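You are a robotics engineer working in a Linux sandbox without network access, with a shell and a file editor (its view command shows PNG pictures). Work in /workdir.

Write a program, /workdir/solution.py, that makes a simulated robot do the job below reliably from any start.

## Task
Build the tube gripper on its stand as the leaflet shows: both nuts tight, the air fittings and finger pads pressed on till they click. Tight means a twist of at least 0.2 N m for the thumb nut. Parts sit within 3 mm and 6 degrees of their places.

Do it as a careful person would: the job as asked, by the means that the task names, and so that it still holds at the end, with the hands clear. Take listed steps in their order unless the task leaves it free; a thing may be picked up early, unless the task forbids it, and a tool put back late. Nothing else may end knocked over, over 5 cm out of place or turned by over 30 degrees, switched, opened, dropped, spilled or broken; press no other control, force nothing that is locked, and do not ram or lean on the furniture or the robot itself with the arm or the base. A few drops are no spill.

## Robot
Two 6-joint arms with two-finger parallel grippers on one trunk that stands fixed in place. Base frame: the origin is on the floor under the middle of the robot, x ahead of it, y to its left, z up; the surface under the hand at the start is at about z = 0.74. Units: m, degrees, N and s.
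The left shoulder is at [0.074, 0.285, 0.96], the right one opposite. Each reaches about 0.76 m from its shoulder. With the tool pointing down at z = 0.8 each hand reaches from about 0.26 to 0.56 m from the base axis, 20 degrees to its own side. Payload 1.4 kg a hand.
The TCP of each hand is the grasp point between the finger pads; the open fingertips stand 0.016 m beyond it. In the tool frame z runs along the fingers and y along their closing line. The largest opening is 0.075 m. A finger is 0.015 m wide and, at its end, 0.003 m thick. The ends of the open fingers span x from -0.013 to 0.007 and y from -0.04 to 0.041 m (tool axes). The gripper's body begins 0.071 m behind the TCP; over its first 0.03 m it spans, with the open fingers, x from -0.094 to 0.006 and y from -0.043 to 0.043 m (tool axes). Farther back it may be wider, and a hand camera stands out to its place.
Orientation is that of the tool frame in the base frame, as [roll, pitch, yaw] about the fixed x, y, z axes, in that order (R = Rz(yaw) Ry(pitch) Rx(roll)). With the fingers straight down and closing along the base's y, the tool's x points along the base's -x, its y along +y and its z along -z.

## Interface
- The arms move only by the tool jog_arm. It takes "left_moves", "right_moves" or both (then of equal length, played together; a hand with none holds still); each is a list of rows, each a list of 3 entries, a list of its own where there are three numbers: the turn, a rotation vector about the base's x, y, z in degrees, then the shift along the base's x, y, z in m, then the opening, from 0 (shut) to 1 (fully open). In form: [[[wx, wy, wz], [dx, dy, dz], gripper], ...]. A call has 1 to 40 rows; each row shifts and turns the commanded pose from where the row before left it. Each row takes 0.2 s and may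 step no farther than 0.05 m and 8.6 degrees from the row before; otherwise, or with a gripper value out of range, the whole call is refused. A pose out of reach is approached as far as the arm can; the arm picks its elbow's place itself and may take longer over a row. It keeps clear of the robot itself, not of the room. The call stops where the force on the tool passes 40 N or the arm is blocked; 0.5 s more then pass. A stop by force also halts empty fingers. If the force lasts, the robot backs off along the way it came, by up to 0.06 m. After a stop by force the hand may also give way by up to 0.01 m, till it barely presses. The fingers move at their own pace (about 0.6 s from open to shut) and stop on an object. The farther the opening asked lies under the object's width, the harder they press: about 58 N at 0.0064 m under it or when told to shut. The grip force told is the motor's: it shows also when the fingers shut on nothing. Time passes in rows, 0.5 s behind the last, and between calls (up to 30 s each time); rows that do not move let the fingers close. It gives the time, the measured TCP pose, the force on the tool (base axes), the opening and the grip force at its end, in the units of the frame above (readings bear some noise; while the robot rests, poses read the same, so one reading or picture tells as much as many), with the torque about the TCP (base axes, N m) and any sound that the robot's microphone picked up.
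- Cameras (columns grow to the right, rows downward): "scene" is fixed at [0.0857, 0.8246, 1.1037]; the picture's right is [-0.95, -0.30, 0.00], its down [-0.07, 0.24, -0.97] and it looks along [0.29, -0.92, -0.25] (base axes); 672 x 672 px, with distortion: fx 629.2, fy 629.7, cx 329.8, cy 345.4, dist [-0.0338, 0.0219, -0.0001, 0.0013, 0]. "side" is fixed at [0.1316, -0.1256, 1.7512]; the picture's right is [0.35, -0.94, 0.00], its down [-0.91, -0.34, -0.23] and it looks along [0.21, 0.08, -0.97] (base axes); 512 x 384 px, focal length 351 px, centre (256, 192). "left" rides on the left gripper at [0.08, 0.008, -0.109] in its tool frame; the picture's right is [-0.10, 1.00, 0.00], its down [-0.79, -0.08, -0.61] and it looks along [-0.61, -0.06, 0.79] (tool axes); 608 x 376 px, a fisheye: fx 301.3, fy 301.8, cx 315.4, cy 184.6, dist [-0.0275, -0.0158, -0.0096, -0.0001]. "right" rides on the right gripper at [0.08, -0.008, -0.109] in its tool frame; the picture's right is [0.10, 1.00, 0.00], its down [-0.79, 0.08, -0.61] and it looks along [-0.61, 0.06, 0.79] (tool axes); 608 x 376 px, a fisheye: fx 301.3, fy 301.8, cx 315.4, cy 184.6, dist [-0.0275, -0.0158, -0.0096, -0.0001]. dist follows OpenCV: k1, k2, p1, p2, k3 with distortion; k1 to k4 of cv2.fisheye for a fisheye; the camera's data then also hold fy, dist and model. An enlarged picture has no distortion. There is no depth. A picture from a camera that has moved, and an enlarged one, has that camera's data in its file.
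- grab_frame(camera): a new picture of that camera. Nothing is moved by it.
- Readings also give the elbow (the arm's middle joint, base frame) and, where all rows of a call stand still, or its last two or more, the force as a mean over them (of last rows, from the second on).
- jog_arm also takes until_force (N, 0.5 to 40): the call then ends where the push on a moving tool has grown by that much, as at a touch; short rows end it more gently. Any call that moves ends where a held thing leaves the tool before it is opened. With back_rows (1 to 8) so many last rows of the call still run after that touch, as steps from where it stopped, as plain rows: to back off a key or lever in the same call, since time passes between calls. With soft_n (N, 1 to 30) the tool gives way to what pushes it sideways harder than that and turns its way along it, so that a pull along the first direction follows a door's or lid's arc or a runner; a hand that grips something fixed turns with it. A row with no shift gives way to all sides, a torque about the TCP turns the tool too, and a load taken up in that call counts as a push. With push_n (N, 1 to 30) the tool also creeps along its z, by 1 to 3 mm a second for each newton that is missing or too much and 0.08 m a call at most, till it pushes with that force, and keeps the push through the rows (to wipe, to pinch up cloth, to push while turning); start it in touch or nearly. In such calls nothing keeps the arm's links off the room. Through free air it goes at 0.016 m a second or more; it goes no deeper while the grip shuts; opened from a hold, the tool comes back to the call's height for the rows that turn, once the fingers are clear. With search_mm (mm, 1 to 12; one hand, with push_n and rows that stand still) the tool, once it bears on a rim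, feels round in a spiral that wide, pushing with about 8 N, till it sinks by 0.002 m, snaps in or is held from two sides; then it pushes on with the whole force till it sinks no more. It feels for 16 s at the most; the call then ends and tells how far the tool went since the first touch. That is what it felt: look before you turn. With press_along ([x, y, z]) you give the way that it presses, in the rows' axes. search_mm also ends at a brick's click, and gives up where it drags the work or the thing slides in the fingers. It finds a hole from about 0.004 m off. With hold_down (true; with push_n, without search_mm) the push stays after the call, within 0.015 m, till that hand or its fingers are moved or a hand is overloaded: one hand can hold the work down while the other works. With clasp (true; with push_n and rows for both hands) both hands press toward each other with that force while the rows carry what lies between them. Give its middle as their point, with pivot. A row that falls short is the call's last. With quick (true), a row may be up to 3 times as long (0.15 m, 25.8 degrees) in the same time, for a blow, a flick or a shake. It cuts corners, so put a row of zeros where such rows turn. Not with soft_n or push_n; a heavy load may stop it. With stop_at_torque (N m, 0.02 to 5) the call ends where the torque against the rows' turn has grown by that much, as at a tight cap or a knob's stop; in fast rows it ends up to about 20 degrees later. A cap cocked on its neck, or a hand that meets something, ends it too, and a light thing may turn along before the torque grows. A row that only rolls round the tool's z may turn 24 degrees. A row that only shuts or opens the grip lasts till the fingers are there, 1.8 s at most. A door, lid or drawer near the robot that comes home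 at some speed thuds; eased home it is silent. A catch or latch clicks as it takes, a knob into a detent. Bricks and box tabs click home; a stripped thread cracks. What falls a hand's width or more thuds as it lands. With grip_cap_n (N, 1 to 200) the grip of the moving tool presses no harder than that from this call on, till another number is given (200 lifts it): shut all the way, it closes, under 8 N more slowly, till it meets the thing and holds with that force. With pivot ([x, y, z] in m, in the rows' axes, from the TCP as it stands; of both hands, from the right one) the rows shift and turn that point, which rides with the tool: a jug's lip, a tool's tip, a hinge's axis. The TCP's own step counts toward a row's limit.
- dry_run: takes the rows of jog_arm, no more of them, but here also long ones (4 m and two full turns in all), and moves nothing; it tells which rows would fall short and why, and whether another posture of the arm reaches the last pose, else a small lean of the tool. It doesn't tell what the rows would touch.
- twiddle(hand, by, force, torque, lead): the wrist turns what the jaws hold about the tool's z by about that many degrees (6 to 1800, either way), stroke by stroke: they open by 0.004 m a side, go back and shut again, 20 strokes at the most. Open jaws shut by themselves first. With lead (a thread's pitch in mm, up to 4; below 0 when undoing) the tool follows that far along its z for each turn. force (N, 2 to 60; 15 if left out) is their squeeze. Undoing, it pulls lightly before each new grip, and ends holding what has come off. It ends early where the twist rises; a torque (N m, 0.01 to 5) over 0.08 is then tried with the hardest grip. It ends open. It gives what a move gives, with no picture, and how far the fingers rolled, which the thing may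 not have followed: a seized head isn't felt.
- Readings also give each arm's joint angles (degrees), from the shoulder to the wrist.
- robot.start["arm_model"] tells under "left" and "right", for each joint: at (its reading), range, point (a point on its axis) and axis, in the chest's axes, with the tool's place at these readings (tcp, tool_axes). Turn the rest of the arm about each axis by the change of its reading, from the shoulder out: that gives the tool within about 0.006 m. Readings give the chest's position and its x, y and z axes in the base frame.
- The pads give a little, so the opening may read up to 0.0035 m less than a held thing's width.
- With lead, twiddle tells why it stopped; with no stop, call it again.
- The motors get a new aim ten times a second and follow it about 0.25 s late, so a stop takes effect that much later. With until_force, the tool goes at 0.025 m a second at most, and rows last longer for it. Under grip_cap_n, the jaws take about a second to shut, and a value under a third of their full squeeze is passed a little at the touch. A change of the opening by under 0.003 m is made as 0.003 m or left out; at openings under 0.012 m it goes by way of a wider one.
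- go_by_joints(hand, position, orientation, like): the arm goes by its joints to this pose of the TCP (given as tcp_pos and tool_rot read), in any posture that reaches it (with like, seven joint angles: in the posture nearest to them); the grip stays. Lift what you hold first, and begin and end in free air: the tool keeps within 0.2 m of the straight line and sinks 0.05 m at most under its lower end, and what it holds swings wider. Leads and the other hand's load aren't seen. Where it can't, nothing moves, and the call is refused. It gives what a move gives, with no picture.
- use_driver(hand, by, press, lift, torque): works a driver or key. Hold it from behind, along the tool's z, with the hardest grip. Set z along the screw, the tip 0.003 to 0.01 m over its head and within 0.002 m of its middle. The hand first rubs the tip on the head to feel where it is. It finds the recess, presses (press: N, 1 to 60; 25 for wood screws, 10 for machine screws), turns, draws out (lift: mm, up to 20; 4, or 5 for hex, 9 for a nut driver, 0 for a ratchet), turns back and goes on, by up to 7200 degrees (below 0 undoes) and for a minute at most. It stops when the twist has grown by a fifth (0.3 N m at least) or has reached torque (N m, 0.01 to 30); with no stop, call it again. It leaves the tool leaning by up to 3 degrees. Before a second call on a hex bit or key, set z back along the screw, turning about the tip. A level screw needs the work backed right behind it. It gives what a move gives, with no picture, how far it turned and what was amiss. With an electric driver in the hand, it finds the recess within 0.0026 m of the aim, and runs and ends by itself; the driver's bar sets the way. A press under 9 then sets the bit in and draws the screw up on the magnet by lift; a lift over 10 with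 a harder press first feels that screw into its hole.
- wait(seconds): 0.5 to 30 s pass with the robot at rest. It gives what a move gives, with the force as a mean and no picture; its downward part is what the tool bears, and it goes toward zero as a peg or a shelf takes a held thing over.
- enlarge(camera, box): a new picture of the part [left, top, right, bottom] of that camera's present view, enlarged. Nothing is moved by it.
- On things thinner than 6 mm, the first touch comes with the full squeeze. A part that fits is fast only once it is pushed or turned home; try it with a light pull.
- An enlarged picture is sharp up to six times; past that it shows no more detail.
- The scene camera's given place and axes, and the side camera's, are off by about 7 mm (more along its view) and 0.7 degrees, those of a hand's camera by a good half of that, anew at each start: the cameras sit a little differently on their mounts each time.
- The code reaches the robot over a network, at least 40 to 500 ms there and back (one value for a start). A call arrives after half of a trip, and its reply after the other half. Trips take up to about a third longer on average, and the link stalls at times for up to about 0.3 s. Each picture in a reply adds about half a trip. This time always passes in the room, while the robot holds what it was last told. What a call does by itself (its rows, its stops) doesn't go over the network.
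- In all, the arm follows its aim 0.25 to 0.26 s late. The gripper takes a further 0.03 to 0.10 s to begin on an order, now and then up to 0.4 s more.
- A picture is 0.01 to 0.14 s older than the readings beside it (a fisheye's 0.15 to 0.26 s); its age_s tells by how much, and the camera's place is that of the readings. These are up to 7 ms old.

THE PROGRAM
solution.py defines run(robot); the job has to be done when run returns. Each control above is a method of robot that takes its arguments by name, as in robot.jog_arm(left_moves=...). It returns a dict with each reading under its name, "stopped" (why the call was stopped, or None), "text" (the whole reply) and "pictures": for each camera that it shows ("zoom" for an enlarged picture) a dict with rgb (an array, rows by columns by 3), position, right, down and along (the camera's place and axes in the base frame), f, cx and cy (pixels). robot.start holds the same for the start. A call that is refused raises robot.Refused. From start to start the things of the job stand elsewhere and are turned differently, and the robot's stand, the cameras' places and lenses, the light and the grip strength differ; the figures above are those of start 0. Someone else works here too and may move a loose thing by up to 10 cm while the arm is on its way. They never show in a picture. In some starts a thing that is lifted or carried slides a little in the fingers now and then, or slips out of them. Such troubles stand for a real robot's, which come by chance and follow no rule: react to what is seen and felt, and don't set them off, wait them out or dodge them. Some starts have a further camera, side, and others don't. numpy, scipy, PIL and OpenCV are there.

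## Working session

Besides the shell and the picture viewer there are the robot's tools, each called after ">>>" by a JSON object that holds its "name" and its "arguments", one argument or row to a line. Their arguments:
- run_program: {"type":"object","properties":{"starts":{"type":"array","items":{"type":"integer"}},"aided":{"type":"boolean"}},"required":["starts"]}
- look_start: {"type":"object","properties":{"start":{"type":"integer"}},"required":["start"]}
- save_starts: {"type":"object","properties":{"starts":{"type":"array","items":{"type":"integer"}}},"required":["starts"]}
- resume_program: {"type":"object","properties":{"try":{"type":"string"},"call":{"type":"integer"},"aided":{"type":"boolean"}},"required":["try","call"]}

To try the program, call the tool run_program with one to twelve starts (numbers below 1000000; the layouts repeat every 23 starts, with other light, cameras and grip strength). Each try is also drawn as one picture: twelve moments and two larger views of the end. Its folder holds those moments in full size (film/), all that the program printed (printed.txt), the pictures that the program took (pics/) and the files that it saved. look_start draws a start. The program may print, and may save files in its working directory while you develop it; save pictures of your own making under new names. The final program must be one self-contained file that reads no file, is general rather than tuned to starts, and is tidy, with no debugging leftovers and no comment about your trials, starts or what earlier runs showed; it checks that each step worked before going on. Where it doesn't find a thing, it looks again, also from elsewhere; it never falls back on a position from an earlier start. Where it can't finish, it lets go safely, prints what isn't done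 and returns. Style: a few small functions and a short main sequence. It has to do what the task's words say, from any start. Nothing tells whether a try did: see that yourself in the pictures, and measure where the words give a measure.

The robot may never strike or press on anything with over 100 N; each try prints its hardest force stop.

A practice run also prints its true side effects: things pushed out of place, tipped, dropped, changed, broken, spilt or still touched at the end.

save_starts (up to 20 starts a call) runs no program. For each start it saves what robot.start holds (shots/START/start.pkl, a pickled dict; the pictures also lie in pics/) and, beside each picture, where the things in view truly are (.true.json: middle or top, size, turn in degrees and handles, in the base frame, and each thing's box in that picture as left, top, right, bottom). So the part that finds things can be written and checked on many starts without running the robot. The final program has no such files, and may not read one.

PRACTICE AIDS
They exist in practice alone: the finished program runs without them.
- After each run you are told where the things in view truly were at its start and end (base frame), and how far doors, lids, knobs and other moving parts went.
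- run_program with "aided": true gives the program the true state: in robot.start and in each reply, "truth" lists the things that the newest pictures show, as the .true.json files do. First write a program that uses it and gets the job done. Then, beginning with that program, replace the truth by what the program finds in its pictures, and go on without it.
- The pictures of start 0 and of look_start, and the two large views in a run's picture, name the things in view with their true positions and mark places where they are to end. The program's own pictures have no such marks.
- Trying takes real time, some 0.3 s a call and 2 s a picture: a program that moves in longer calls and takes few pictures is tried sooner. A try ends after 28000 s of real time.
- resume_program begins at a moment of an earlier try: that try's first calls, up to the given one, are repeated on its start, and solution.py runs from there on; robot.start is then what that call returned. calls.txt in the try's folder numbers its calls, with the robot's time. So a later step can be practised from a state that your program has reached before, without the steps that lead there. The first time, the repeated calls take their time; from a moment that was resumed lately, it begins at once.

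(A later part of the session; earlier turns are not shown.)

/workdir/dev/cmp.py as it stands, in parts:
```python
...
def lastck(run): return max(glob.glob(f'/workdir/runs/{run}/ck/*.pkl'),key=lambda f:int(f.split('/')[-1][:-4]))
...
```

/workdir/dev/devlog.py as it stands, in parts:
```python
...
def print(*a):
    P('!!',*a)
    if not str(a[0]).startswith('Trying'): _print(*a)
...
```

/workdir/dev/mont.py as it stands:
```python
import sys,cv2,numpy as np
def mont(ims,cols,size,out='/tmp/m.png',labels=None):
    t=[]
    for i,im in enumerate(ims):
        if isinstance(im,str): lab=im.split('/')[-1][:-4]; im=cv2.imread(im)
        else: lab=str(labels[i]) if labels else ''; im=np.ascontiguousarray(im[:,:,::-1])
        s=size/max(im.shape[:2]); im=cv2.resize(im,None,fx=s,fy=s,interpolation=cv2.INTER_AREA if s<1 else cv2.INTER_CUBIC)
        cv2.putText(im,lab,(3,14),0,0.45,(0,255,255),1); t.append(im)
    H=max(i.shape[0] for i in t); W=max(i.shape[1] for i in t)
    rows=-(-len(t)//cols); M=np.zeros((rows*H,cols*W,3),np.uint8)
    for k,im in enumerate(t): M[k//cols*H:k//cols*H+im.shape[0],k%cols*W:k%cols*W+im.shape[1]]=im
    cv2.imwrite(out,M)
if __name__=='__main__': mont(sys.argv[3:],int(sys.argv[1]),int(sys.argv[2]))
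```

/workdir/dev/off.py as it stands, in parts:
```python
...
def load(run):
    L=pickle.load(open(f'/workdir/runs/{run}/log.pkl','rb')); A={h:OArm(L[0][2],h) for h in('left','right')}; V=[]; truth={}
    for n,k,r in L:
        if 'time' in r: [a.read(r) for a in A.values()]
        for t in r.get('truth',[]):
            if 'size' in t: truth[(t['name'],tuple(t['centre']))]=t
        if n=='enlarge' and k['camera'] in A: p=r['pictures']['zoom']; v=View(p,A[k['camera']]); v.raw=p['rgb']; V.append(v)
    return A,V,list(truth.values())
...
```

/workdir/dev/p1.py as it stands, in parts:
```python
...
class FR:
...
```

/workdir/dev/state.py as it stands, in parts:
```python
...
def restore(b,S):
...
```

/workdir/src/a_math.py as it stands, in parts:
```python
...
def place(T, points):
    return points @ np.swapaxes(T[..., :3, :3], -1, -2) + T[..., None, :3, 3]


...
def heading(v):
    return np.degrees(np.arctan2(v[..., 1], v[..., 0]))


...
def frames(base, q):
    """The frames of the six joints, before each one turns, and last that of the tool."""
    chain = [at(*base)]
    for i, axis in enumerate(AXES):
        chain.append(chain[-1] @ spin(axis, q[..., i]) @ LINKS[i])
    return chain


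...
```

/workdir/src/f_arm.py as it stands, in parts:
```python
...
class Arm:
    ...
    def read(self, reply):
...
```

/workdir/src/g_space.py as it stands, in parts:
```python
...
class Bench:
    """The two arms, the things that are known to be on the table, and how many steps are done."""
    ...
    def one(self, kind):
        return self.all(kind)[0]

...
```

View /tmp/m.png

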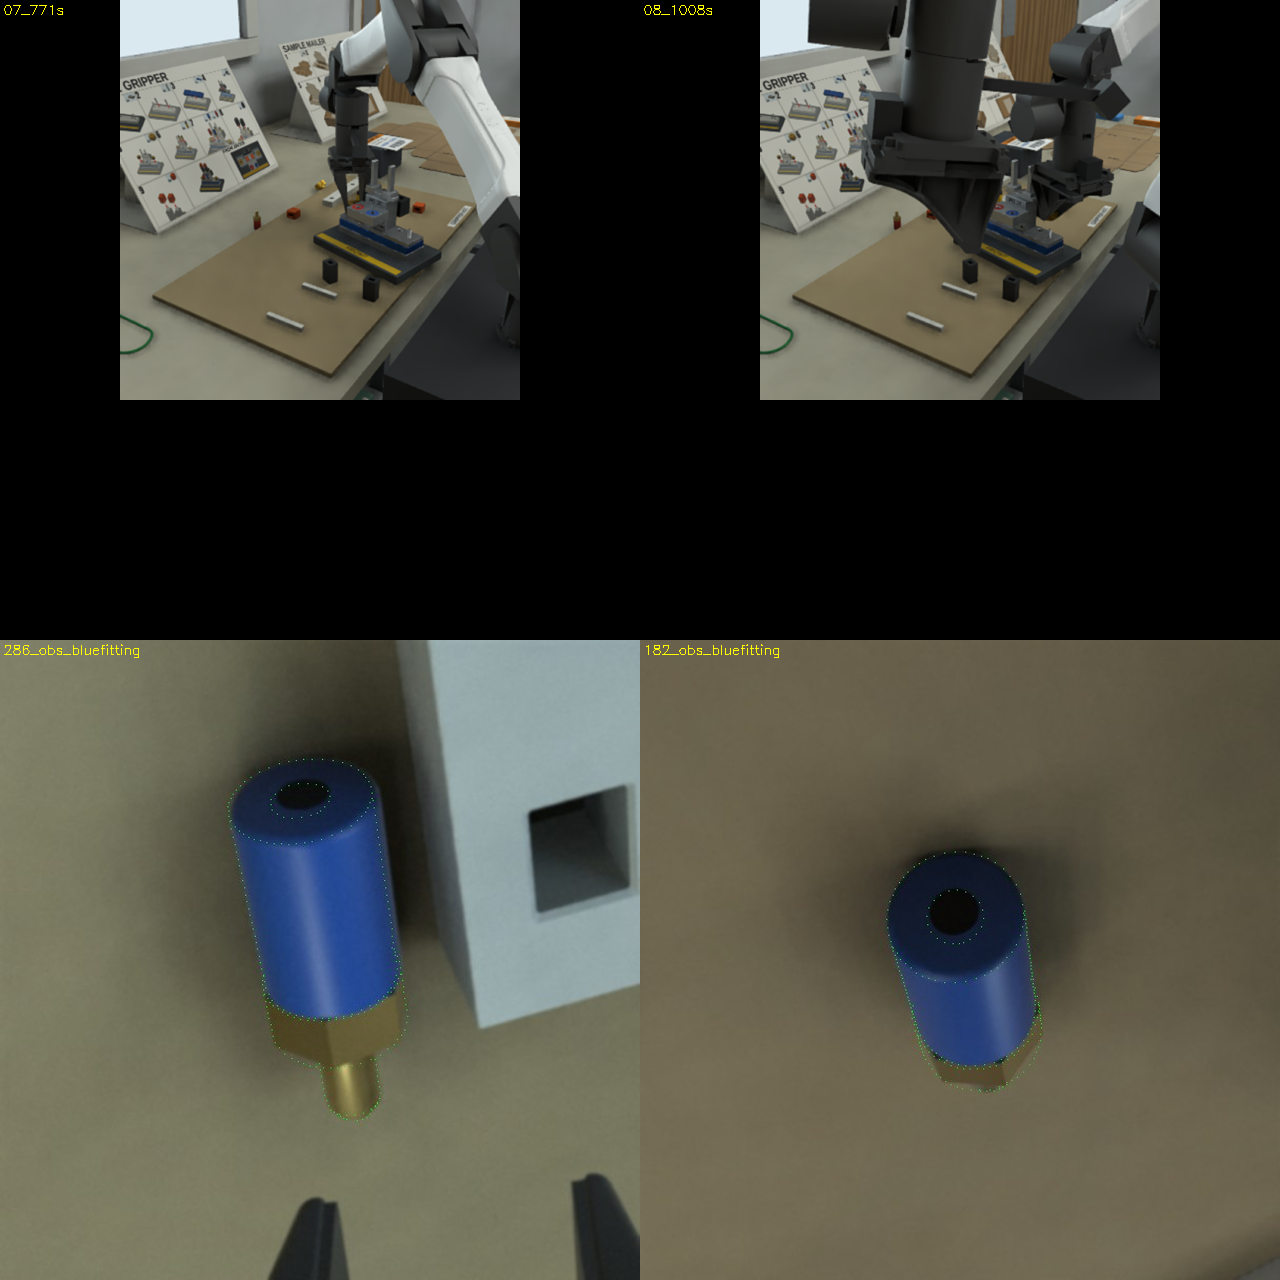

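```bash
cd /workdir && awk -F'[][ ]' '{n=$2+0} (n>=795 && n<=850)||(n>=940&&n<=1000)' runs/036_start13/log.txt | grep -v " - \| push " | cut -c1-250; python dev/lags.py 036_start13 810 817;  python dev/lags.py 036_start13 950 973; grep -n "CHECK step 1" -A32 runs/036_start7/log.txt | head -34| cut -c1-150
```

```text
[807 1637s c219]    fit stand v 140 sup 0.70 col 0.87 turn [ 0.1  0.2 -0.3] shift [-0.5 -1.6  0.1]
[807 1637s c220] sighted sensor [-0.1  0.3  0.1 -0.1 -0.3 -0.7]
[807 1637s c220] DONE sensor failures 0 69s
[807 1637s c220] CHECK step 8 red fitting 807
[807 1637s c223] plan red fitting [646.   8. 751.] left skew [ 0.  0. -0.] w 13.3 open 19.3 29.3 tilt 45.0 60.0 q [-19.  78.  37.  33.  35.  96.] [ -3.  47.  98.  44.  61. -77.] final
[810 1646s c224]    obs red fitting v 141 sup 0.60 col 0.74 turn [-2.5 -1.7  0.8] shift [-0.5 -1.9 -0.5]
[816 1652s c224] !! Trying again: the fingers do not get down beside the red fitting
[818 1654s c228] plan red fitting [645.   6. 750.] left skew [-0.  0. -0.] w 13.3 open 19.3 29.3 tilt 43.0 60.0 q [-20.  78.  39.  32.  32.  93.] [ -3.  47.  98.  44.  61. -77.] final
[821 1661s c229]    obs red fitting v 142 sup 0.69 col 0.81 turn [-0.9 -1.3 -0.1] shift [ 4.  -4.4  0.1]
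[830 1669s c229]    hold red fitting v 143 sup 0.57 col 0.79 turn [ 0.3 -0.7 -0.1] shift [ 4.5  0.1 -4.3]
[833 1678s c230]    fit stand v 144 sup 0.66 col 0.74 turn [ 0.3 -0.1  0.8] shift [-1.5  1.8  2.9]
[836 1680s c230]    hold red fitting v 145 sup 0.66 col 0.74 turn [ 0.4  0.5 -0. ] shift [-0.2  0.1  0.1]
[838 1681s c230]    fit stand v 146 sup 0.64 col 0.67 turn [ 0.1  0.  -0.1] shift [-0.1  0.  -0.2]
[845 1688s c230]    hold red fitting v 147 sup 0.69 col 0.71 turn [0.3 0.4 0. ] shift [-0.2 -0.1  0.1]
[847 1689s c231]    fit stand v 148 sup 0.63 col 0.82 turn [-0.1 -0.1 -0.1] shift [-0.6 -0.6  0.5]
[942 1793s c234]    fit stand v 152 sup 0.67 col 0.78 turn [-0.3  0.2 -0.8] shift [ 2.  -0.6 -3.2]
[945 1797s c234]    fit stand v 153 sup 0.65 col 0.80 turn [-0.1  0.2  0.2] shift [-0.1  0.5 -0.2]
[948 1803s c235]    fit stand v 154 sup 0.64 col 0.84 turn [ 0.  -0.2  0.4] shift [0.7 0.2 0.6]
[948 1803s c235] sighted red fitting None
[948 1803s c240] plan red fitting [648.   3. 754.] left skew [-0. -0. -0.] w 13.3 open 29.3 29.3 tilt 42.0 60.0 q [-21.  78.  35.  34.  30.  92.] [ -3.  46.  98.  43.  61. -77.] final
[951 1812s c240]    obs red fitting v 155 sup 0.68 col 0.81 turn [ 0.8 -0.2 -0.2] shift [ 4.6 -6.2 -4.2]
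[958 1819s c240] !! Trying again: the fingers do not get down beside the red fitting
[960 1821s c244] plan red fitting [652.  -3. 750.] left skew [ 0. -2. -5.] w 13.3 open 26.3 29.3 tilt 31.0 0.0 q [-31.  nan  nan  nan  -5.  85.] [-48.  56.  70.  53.   1. -16.] ('stage', array([352., -48., 757.]), np.float64(90.0))
[963 1828s c244]    obs red fitting v 156 sup 0.64 col 0.85 turn [-0.2 -0.4 -0.1] shift [10.1 -2.9 -0. ]
[963 1828s c244] !! Trying again: a pose is beyond the left arm's reach
[963 1828s c249] plan red fitting [662.  -6. 750.] left skew [-0. -2. -5.] w 13.3 open 26.3 29.3 tilt 34.0 15.0 q [-26.  nan  nan  nan  12.  89.] [-50.  43.  94.  29.  -5. -17.] ('stage', array([352., -48., 757.]), np.float64(90.0))
[966 1835s c249]    obs red fitting v 157 sup 0.67 col 0.81 turn [-0.5  2.6 -1.5] shift [-0.3 -0.9  0.2]
[972 1841s c249] !! Trying again: the fingers do not get down beside the red fitting
[974 1843s c249] !! DevStop too many failures. Done 8
811 l 1 o19 dq [-1.1  0.2  2.5 -3.3 -3.3 -2.7] lag [-0.3  0.3 -0.1 -0.2 -0.2 -0.2] e [-1.0 -2.1 -2.8] F [ 2.3  0.2  1.4] w19.1
812 l 1 o19 dq [-0.2  0.2 -0.1 -0.1 -0.2 -0.1] lag [-0.1  0.7 -0.6  0.3 -0.3 -0.1] e [-1.1 -0.0 -5.3] F [ 3.6 -1.5  0.8] w19.1
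813 l 1 o19 dq [ 0.0  0.3 -0.3  0.3 -0.1  0.0] lag [-0.2  0.0  0.6 -0.6 -0.3 -0.2] e [-1.0 -1.3 -3.1] F [-15.1   4.9   2.0] w19.1
814 l 2 o19 dq [-0.0  2.9  1.0 -3.9 -0.0 -0.0] lag [-0.1  1.5  0.5 -0.1 -0.3 -0.2] e [ -6.8   2.2 -20.6] F [-4.6  3.0  3.6] w19.1
815 l 1 o19 dq [ 0.0  0.6  0.6 -0.2 -0.1 -0.0] lag [-0.1  2.2  0.6  1.7 -0.3 -0.2] e [-14.9   5.6 -31.9] F [ 9.9 -2.8  2.8] w18.9
816 l 1 o19 dq [ 0.0  0.6  0.3  1.0 -0.0 -0.0] lag [-0.1  2.5  0.6  3.9 -0.4 -0.2] e [-23.5   9.0 -40.6] F [-10.9   4.0   6.1] w18.7
817 l 4 o19 dq [ 0.1 -2.5 -0.6 -3.9  0.4  0.2] lag [ 0.0 -0.0  0.6 -0.2  0.1 -0.2] e [-1.5  0.4 -2.7] F [-2.1  0.1 -0.3] w19.1
952 l 2 o29 dq [ -0.4   7.3 -10.5   3.3   0.0   0.6] lag [-0.2 -0.2  1.0 -0.4  0.0  0.2] e [-2.2 -1.2 -4.0] F [-9.0  3.0  2.0] w29.0
953 l 1 o29 dq [-0.1 -0.0  0.5 -0.2  0.0  0.1] lag [-0.1 -0.6  2.1 -1.0  0.0  0.2] e [-2.8 -0.8 -5.1] F [ 4.5 -2.5 -1.4] w29.0
954 l 1 o29 dq [-0.0 -0.3  0.9 -0.4  0.0  0.0] lag [-0.1 -0.1 -1.1  0.6 -0.0  0.2] e [ 1.6 -1.8  6.7] F [ 8.7 -2.4 -3.4] w29.0
955 l 1 o29 dq [ 0.0  0.2 -1.5  0.8 -0.0  0.0] lag [-0.0 -1.7  4.6 -2.4  0.0  0.2] e [-2.2  0.7 -6.0] F [ 2.4 -0.2 -0.4] w29.0
956 l 2 o29 dq [-0.0  2.0  2.6 -4.7 -0.0 -0.0] lag [-0.1  1.7 -2.4  0.9 -0.0  0.2] e [ 0.2 -0.9 -4.9] F [-4.2  1.5  1.0] w29.0
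957 l 1 o29 dq [ 0.0  1.0 -1.2  0.4 -0.0 -0.0] lag [-0.1  2.6 -3.6  2.2 -0.0  0.2] e [-2.3  0.1 -9.8] F [ 8.7 -2.5  0.5] w29.0
958 l 1 o29 dq [ 0.0  1.0 -1.2  0.9 -0.0  0.0] lag [ 0.0  2.4 -2.3  1.3 -0.0  0.2] e [ -3.4   1.5 -14.0] F [ 3.7  0.1 -0.7] w29.0
959 l 3 o29 dq [-0.0 -2.3  2.2 -1.3  0.0 -0.2] lag [-0.1 -0.5  1.2 -1.0 -0.1 -0.1] e [-0.2 -1.4 -0.5] F [-3.5  0.8  0.4] w29.0
960 l 1 o29 dq [ 0.0 -0.8 -0.7  1.5  0.0  0.0] lag [-0.1 -1.2  3.0 -1.4 -0.0 -0.0] e [-2.4 -0.1 -3.5] F [-2.5  1.5  0.9] w29.0
961 l 7 o26 dq [ -9.7  -6.5   8.7  -5.1 -37.3  -6.9] lag [-0.1 -0.2 -0.0  0.1 -0.3 -0.4] e [-0.3 -0.3  2.0] F [ 4.5 -2.9 -1.3] w25.9
964 l 2 o26 dq [ 4.5 -1.7  2.1 -1.9 17.1  3.7] lag [ 0.1  0.2 -0.9  0.1  0.3  0.1] e [ 2.6 -1.0  3.8] F [-9.7  4.9 -0.1] w25.9
967 l 1 o26 dq [ 0.4 -1.8  8.1 -8.3  1.9 -1.5] lag [ 0.1 -0.7  0.9 -0.7  0.3 -0.5] e [ 0.4  0.2  3.3] F [ 3.0 -0.9  0.4] w25.9
968 l 1 o26 dq [ 0.1 -0.4  0.5 -0.4  0.2 -0.3] lag [ 0.1 -0.8  0.7 -0.7  0.5 -0.3] e [ 1.6 -0.5  5.7] F [ 2.7 -1.4 -1.1] w25.9
969 l 1 o26 dq [ 0.0 -0.2  0.2 -0.2  0.2 -0.0] lag [ 0.1 -0.8  0.7 -0.7  0.2 -0.4] e [ 1.4 -0.3  6.1] F [-9.2  4.2 -0.2] w25.9
970 l 2 o26 dq [-0.0  3.2  0.4 -3.7 -0.0 -0.0] lag [-0.0  1.1  0.3 -0.0  0.1 -0.4] e [ -4.7   1.9 -14.7] F [10.9 -6.0 -0.2] w25.9
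971 l 1 o26 dq [-0.1  1.0 -0.2  0.4 -0.2 -0.1] lag [ 0.1  1.7  0.2  1.5  0.2 -0.3] e [-10.6   5.1 -25.6] F [ 1.8 -0.8  2.3] w25.9
972 l 1 o26 dq [ 0.0  0.8 -0.2  1.1  0.0  0.0] lag [-0.0  2.2  0.2  3.1  0.3 -0.4] e [-17.5   7.6 -35.0] F [-12.2   6.5   6.3] w25.7
973 l 4 o26 dq [ 0.0 -2.2 -0.2 -3.1 -0.3  0.4] lag [ 0.0  0.1 -0.0  0.5 -0.0 -0.2] e [-1.5  1.2 -2.8] F [-3.8  1.1 -0.4] w25.9
38:[207 439s c128] CHECK step 1 dowel 207
39-[207 439s c128] - insert
40-[207 439s c136] plan dowel [ 362. -242.  759.] right skew [0. 0. 0.] w 8 open 24.0 24.0 tilt 0.0 0.0 q [  3.  27. 122.  29.   1.  78.] [49. 44. 84.
41-[207 439s c136] - pick
42-[211 456s c136]    obs dowel v 60 sup 0.81 col 1.00 turn [ 0.3  0.1 -1. ] shift [-0.3  0.7 -1.4]
43-[218 463s c137]    hold dowel v 61 sup 0.89 col 1.00 turn [ 0.5 -0.1 -0. ] shift [-1.2 -0.2  0.3]
44-[221 469s c137]    fit stand v 62 sup 0.78 col 0.91 turn [-0.1 -0.4 -0.1] shift [-3.  -0.6 -0.8]
45-[225 473s c137]    hold dowel v 63 sup 0.61 col 1.00 turn [ 0.3  0.3 -0. ] shift [ 3.7 -0.5  2.8]
46-[227 475s c138]    fit stand v 64 sup 0.75 col 0.90 turn [-0.1  0.1 -0. ] shift [-0.1 -0.2  0.2]
47-[232 481s c138]     push [-0. -0. -2.] left [0.8 0.6 5.9] F [-5.6, -5.6, 4.1] w 6.5
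48-[236 485s c138]    hold dowel v 65 sup 0.44 col 1.00 turn [-0. -0.  0.] shift [0. 0. 0.]
49-[238 487s c138]    fit stand v 66 sup 0.75 col 0.85 turn [-0.   0.  -0.1] shift [ 0.8 -0.3  0.2]
50-[243 493s c138]     push [-0. -0. -2.] left [-1.2 -0.1  5.9] F [-2.6, -2.5, 4.3] w 6.5
51-[248 498s c138]     push [-0. -0. -2.] left [0.5 0.2 6.1] F [1.2, 1.7, 3.3] w 6.5
52-[253 504s c138]     push [-0. -0. -2.] left [ 0.4 -0.7  6.2] F [1.2, 1.7, 3.8] w 6.5
53-[256 508s c138]     push [-0. -0. -2.] left [0.3 0.6 6.2] F [1.2, -0.9, 3.6] w 6.5
54-[261 513s c138]     push [-0. -0. -2.] left [0.1 0.8 5.9] F [-0.4, 0.1, 3.6] w 6.5
55-[265 517s c139]    hold dowel v 67 sup 0.50 col 1.00 turn [-0. -0.  0.] shift [0. 0. 0.]
56-[267 519s c139]    fit stand v 68 sup 0.75 col 0.84 turn [ 0.1 -0.  -0.1] shift [ 0.4 -0.8 -0. ]
57-[270 523s c139]     push [-0. -0. -2.] left [ 0.2 -0.2  6.1] F [-0.1, -0.8, 3.3] w 6.5
58-[275 528s c139]     push [-0. -0. -2.] left [0.5 1.2 5.9] F [-1.7, -0.9, 3.1] w 6.5
59-[280 534s c139]     push [-0. -0. -2.] left [ 0.7 -0.8  6.2] F [0.0, 0.9, 2.5] w 6.5
60-[285 540s c139]     push [-0. -0. -2.] left [-0.7  0.4  6.5] F [4.9, 5.8, 3.1] w 6.5
61-[290 545s c139]     push [-0. -0. -2.] left [ 0.1 -0.6  6. ] F [-2.7, -2.8, 3.7] w 6.5
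62-[294 550s c139]     push [-0. -0. -2.] left [-1.3 -0.6  6.1] F [-1.2, -1.1, 1.8] w 6.5
63-[299 555s c139]     push [-0. -0. -2.] left [-1.   0.4  5.7] F [-3.2, -4.3, 3.6] w 6.5
64-[304 561s c139]     push [-0. -0. -2.] left [ 0.4 -0.2  6.2] F [-0.2, -0.6, 4.4] w 6.5
65-[309 566s c140]     push [-0. -0. -2.] left [-0.5 -0.2  6.1] F [2.0, 1.9, 5.7] w 6.5
66-[313 571s c140]     push [-0. -0. -2.] left [-0.4  0.2  3. ] F [0.6, -0.5, 1.6] w 6.5
67-[314 572s c140]     push [-0. -0. -5.] left [-1.   0.6 -0.9] F [1.4, 0.5, 5.6] w 6.5
68-[315 573s c140]     push [-0. -0. -2.] left [-1.1 -0.2 -3. ] F [-2.6, -2.7, -0.7] w 6.5
69-[321 583s c140]    fit stand v 69 sup 0.64 col 0.82 turn [0.2 0.1 0.4] shift [-0.  2.  0.]
70-[321 583s c140] sighted dowel [-0.2  0.1 -0.1 -0.1  0.3 -0.2]
--
```

```bash
cd /workdir && rm -f /tmp/m.png; python dev/mont.py 3 400 runs/036_start13/s/14[12]* runs/036_start13/s/15[567]* runs/036_start7/s/061* runs/036_start7/s/063* runs/036_start7/s/065* runs/036_start13/film/11*; python - <<'E'
exec(open('/workdir/dev/cmp.py').read().split("if __name__=='__main__':\n  for")[0])
b=restore(Bench(FR()),pickle.load(open(lastck('036_start13'),'rb')))
B=b.one('board').T; print(B[:3,3],heading(B[:3,0]),place(inv(B),np.array([[646,8,751],[662,-6,750.]])), b.one('stand').T[:3,3])
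b=restore(Bench(FR()),pickle.load(open('/workdir/runs/036_start7/ck/'+sorted(os.listdir('/workdir/runs/036_start7/ck'))[3],'rb')))
a=b.arms[1]; B=b.one('board').T
for q in ([-11,50,108,31,-42,72.],):
    F=a.footing@frames(a.base,np.array(q))[4]; print(place(inv(B)@F,np.array([[0,0,0],[-75,0,0],[75,0,0.]])))
E
```

```text
[465.43  13.84 749.96] -91.81254765945931 [[  0.12 180.67   1.04]
 [ 13.61 197.1    0.04]] [434.27  58.85 782.24]Traceback (most recent call last):
  File "<stdin>", line 4, in <module>
NameError: name 'os' is not defined. Did you forget to import 'os'?
```

View /tmp/m.png

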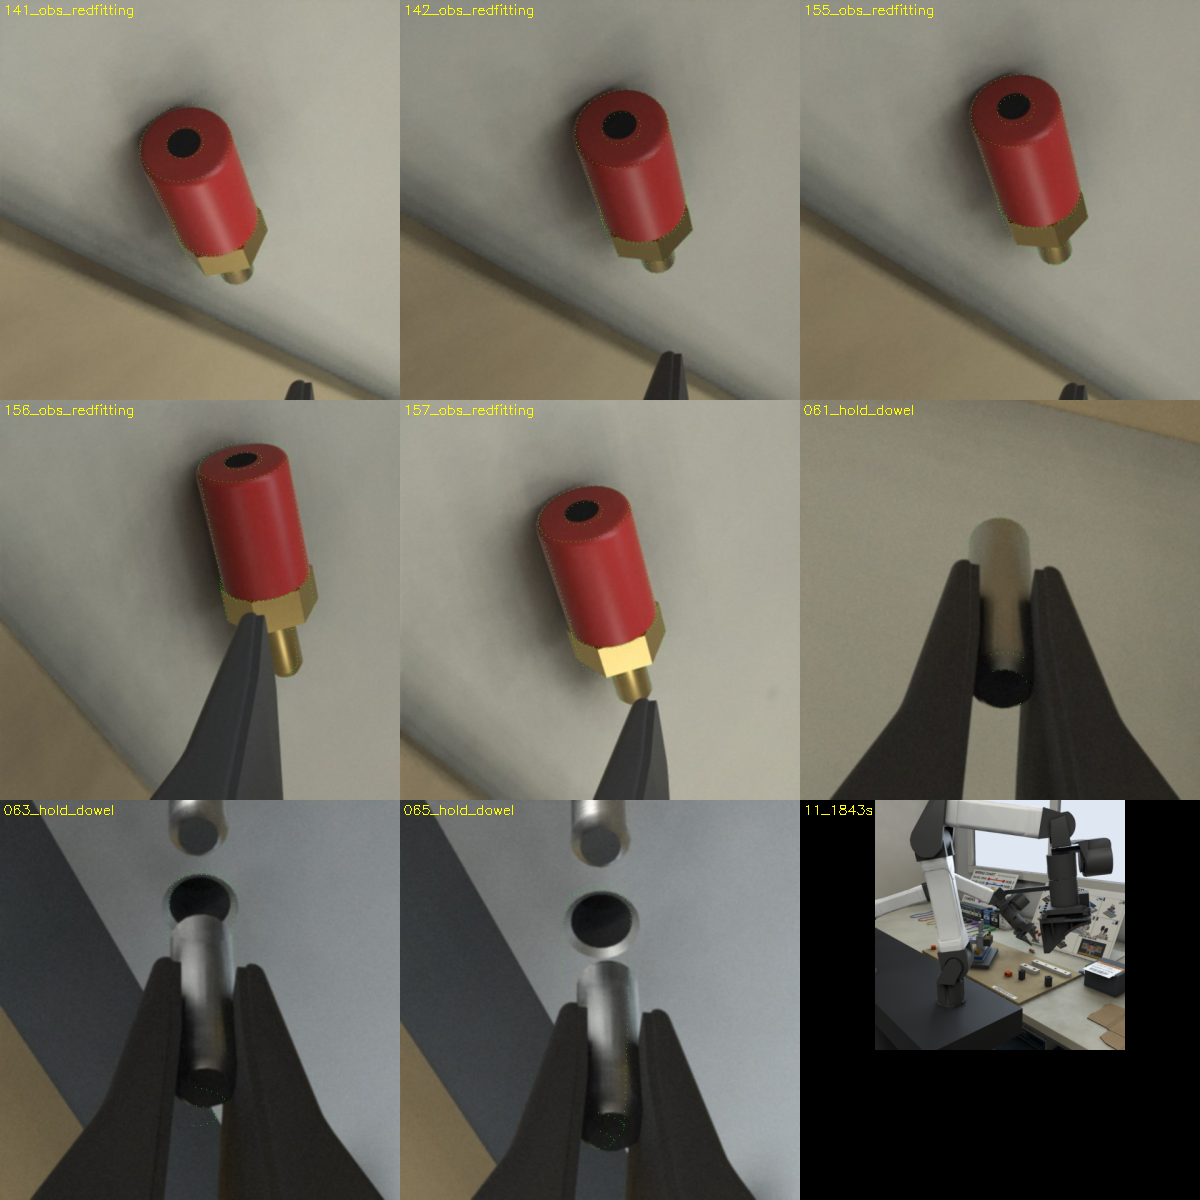

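```bash
cd /workdir && python - <<'E'
import os
exec(open('/workdir/dev/cmp.py').read().split("if __name__=='__main__':\n  for")[0])
b=restore(Bench(FR()),pickle.load(open(lastck('036_start7'),'rb')))
a=b.arms[1]; B=b.one('board').T
for q in ([-11,50,108,31,-42,72.],):
    F=a.footing@frames(a.base,np.array(q))[4]; print(place(inv(B)@F,np.array([[0,0,0],[-75,0,0],[75,0,0.]])))
E
cat dev/ed.py dev/mock.py dev/state.py build.sh
```

```text
[[436.5  -13.85 114.24]
 [452.05  58.81 104.04]
 [420.94 -86.5  124.44]]
def sub(f,a,b):
    f='/workdir/'+f; s=open(f).read(); assert s.count(a)==1,(f,a,s.count(a)); open(f,'w').write(s.replace(a,b))
def cut(f,a,b,new=''):
    f='/workdir/'+f; s=open(f).read(); i=s.index(a); j=s.index(b,i) if b else len(s); open(f,'w').write(s[:i]+new+s[j:])
# planner-level test on true layouts: python dev/mock.py 0 1 2 ...
exec(open('/workdir/dev/cmp.py').read().split("if __name__=='__main__':\n  for d")[0])
import traceback
class Mock:
    Refused=type('Refused',(Exception,),{})
    def __init__(s,n):
        s.start=FR(n).start; s.T={k:pose(Rotation.from_euler('xyz',s.start[k+'_tool_rot'],degrees=True).as_rotvec(degrees=True),1000*np.array(s.start[k+'_tcp_pos'])) for k in('left','right')}; s.w={'left':.075,'right':.075}; s.t=0; s.b=None; s.k=0
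    def reply(s,heard=None):
        r=dict(stopped=None,heard=heard)
        for k,T in s.T.items(): r.update({k+'_tool_rot':Rotation.from_matrix(T[:3,:3]).as_euler('xyz',degrees=True),k+'_tcp_pos':T[:3,3]/1000,k+'_width':s.w[k],k+'_wrist_torque':[0,0,.1 if s.k%40<30 else .6]})
        return r
    def wait(s,seconds): s.t+=seconds+.3; return s.reply()
    def jog_arm(s,quick=False,**k):
        (n,rows),=k.items(); a=n[:-6]; assert 1<=len(rows)<=40
        for w,d,o in rows:
            assert norm(w)<=8.6*(1+2*quick) and norm(d)<=.05*(1+2*quick) and 0<=o<=1,(w,d,o)
            t=s.T[a]; s.T[a]=pose(np.array(w,float),t[:3,3]+1000*np.array(d))@at(*-t[:3,3])@t
        s.w[a]=max(o*.075,s.hold.get(a,0)); s.t+=.8+.2*len(rows); s.k+=round(o*75)in range(16,21); return s.reply()
def build(n):
    r=Mock(n); b=Bench(r); r.hold={}; b.unknown=TABLE
    for t in things(n):
        c=np.array(t['centre'])*1000
        if 'board' in t['name'] and 'kit' in t['name']: T=at(*c[:2],BOARD)@spin(Z,t['yaw']); b.things+=[Thing('board',T),Thing('neighbours',T)]
    if not b.all('board'):
        ss=[t for t in truth(n) if t[0]=='sensor' and t[2]<3 and abs(t[1][2]-772)<2]; s=min(ss,key=lambda t:t[1][1])
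        T=at(*s[1][:2],BOARD)@spin(Z,s[3])@at(-180,-35); b.things+=[Thing('board',T),Thing('neighbours',T)]
    for k,c,tilt,yaw in sorted(truth(n),key=lambda t:t[0]!='stand'):
        if k=='stand': b.things.append(Thing(k,at(*c[:2],781)@spin(Z,yaw)@at(0,10.2,0))); continue
        sh=SHAPES[k]; opts=[spin(Z,yaw)@spin(ax,tilt*sg)@at(*-sh.middle) for ax in((X,) if k in('body',) else (Y,X)) for sg in(1,-1)]
        rel=Relief(b.all('board')); T=min((at(*c)@o for o in opts),key=lambda T:abs(rel.headroom(T[None],sh.edges[:,:3],-4)[0]))
        b.things.append(Thing(k,T))
    for a in b.arms: b.swing(a,a.rest)
    return r,b
OUT=[]
def shoot(self,p,r): self.robot.t+=1.3
Arm.shoot=shoot
fit_stand=lambda *a:None; observe=lambda *a:True; refind_stand=lambda b:None
def feel_hold(b,arm): pass
_pick,_plan,_release,_ph,_strokes=pick,plan,release,push_home,strokes
def pick(b,t,m):
    _d=m.arm.drive
    def d(*c,**k):
        if len(c)==1 and np.ndim(c[0])==0 and c[0]==0: m.arm.robot.hold[m.arm.side]=(m.width-1)/1000
        return _d(*c,**k)
    m.arm.drive=d
    try: return _pick(b,t,m)
    finally: del m.arm.drive
def release(b,a,o):
    a.robot.hold[a.side]=0; t=a.load
    if t: a.read(a.robot.reply()); 
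    if t and getattr(a,'target',None) is not None: t.T=a.target
    a.target=None; _release(b,a,o)
_pd=put_down
def put_down(b,m): m.arm.target=m.T; _pd(b,m)
def plan(b,t,*a,**k):
    m=_plan(b,t,*a,**k); OUT.append('%s%.0f/%.0f%s'%(m.arm.side[0],angle((t.T@m.grip)[:3,2],-Z),angle((m.T@m.grip)[:3,2],-Z),('' if m.final else '>')+('~' if abs(m.skew-np.eye(4)).max()>1e-6 else ''))); return m
def push_home(a,m): a.clicks+=1
def strokes(b,s):
    a,g=_strokes(b,s); OUT.append('[%s%d° lean%.0f]'%(a.side[0],3*len(g)-3,angle(g[0][:3,2],-Z))); return a,g
def sighted(b,step):
    top=place(b.one('stand').T@step.seat,Z[None]*(SHAPES[step.kind].corners[:,2].max()-6))[0]; look(b,top,50,170+SHAPES[step.kind].radius,0,45)
    return Thing(step.kind,b.one('stand').T@step.seat) if len(b.all(step.kind))<b.wanted(step.kind) else None
def survey(*a,**k): raise Trouble('survey')
def haul(b,side,bearing,poses):
    a,T=haul_grip(b,side,bearing,poses); approach(b,a,T,35,22); b.one('stand').T=poses[-1]; OUT.append('HAUL%s(%d,%d)'%(a.side[0],bearing,10*len(poses)-10)); a.glide(at(z=40)@a.tool(a.goal))
def print(*a): OUT.append('<'+str(a[0]).replace('Trying again: ','')+'>')
import builtins
if __name__=='__main__':
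  for n in map(int,sys.argv[1:]):
    OUT.clear(); t0=time.time()
    try:
        r,b=build(n); OUT.append('awk%.1f'%awkwardness(b,b.one('stand').T)); bring_near(b); OUT.append('awk%.1f'%awkwardness(b,b.one('stand').T))
        for step in STEPS:
            OUT.append('|'+step.kind[:3]); install(b,step)
        stow(b)
    except Trouble as e: OUT.append('FAIL '+str(e))
    except Exception: OUT.append(traceback.format_exc()[-700:])
    o=[x for i,x in enumerate(OUT) if x[0]!='<' or x not in OUT[max(0,i-3):i]]
    builtins.print(n,'%.0fs cpu%.0f'%(r.t,time.time()-t0),' '.join(o)[:900],flush=True)

def state(b):
    def arm(a):
        d={k:v for k,v in a.__dict__.items() if k not in('robot','load','source')}
        d['load']=(a.load.kind,a.load.T,b.things.index(a.load) if a.load in b.things else -1) if a.load else None
        d['source']=tuple(a.source)[1:] if a.source else None; return d
    return dict(arms=[arm(a) for a in b.arms],things=[dict(kind=t.kind,T=t.T) for t in b.things],done=b.done,failures=b.failures,unknown=b.unknown,
                phantoms=[(t.kind,t.T) for t in b.phantoms])
def restore(b,S):
    b.things=[Thing(d['kind'],d['T']) for d in S['things']]
    b.done,b.failures,b.unknown=S.get('done',0),S.get('failures',0),S.get('unknown',TABLE); b.phantoms=[Thing(*p) for p in S.get('phantoms',[])]
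    if b.done: b.one('stand').shape=built(b.done)
    for a,d in zip(b.arms,S['arms']):
        a.__dict__.update(d); l=d['load']; a.source=Move(a,*d['source']) if d.get('source') else None
        a.load=None if l is None else b.things[l] if isinstance(l,int) else b.things[l[2]] if l[2]>=0 else Thing(*l[:2])
    return b
#!/bin/bash
cd /workdir; cat src/*.py "$@" > solution.py; python -c "compile(open('solution.py').read(),'s','exec')"
```

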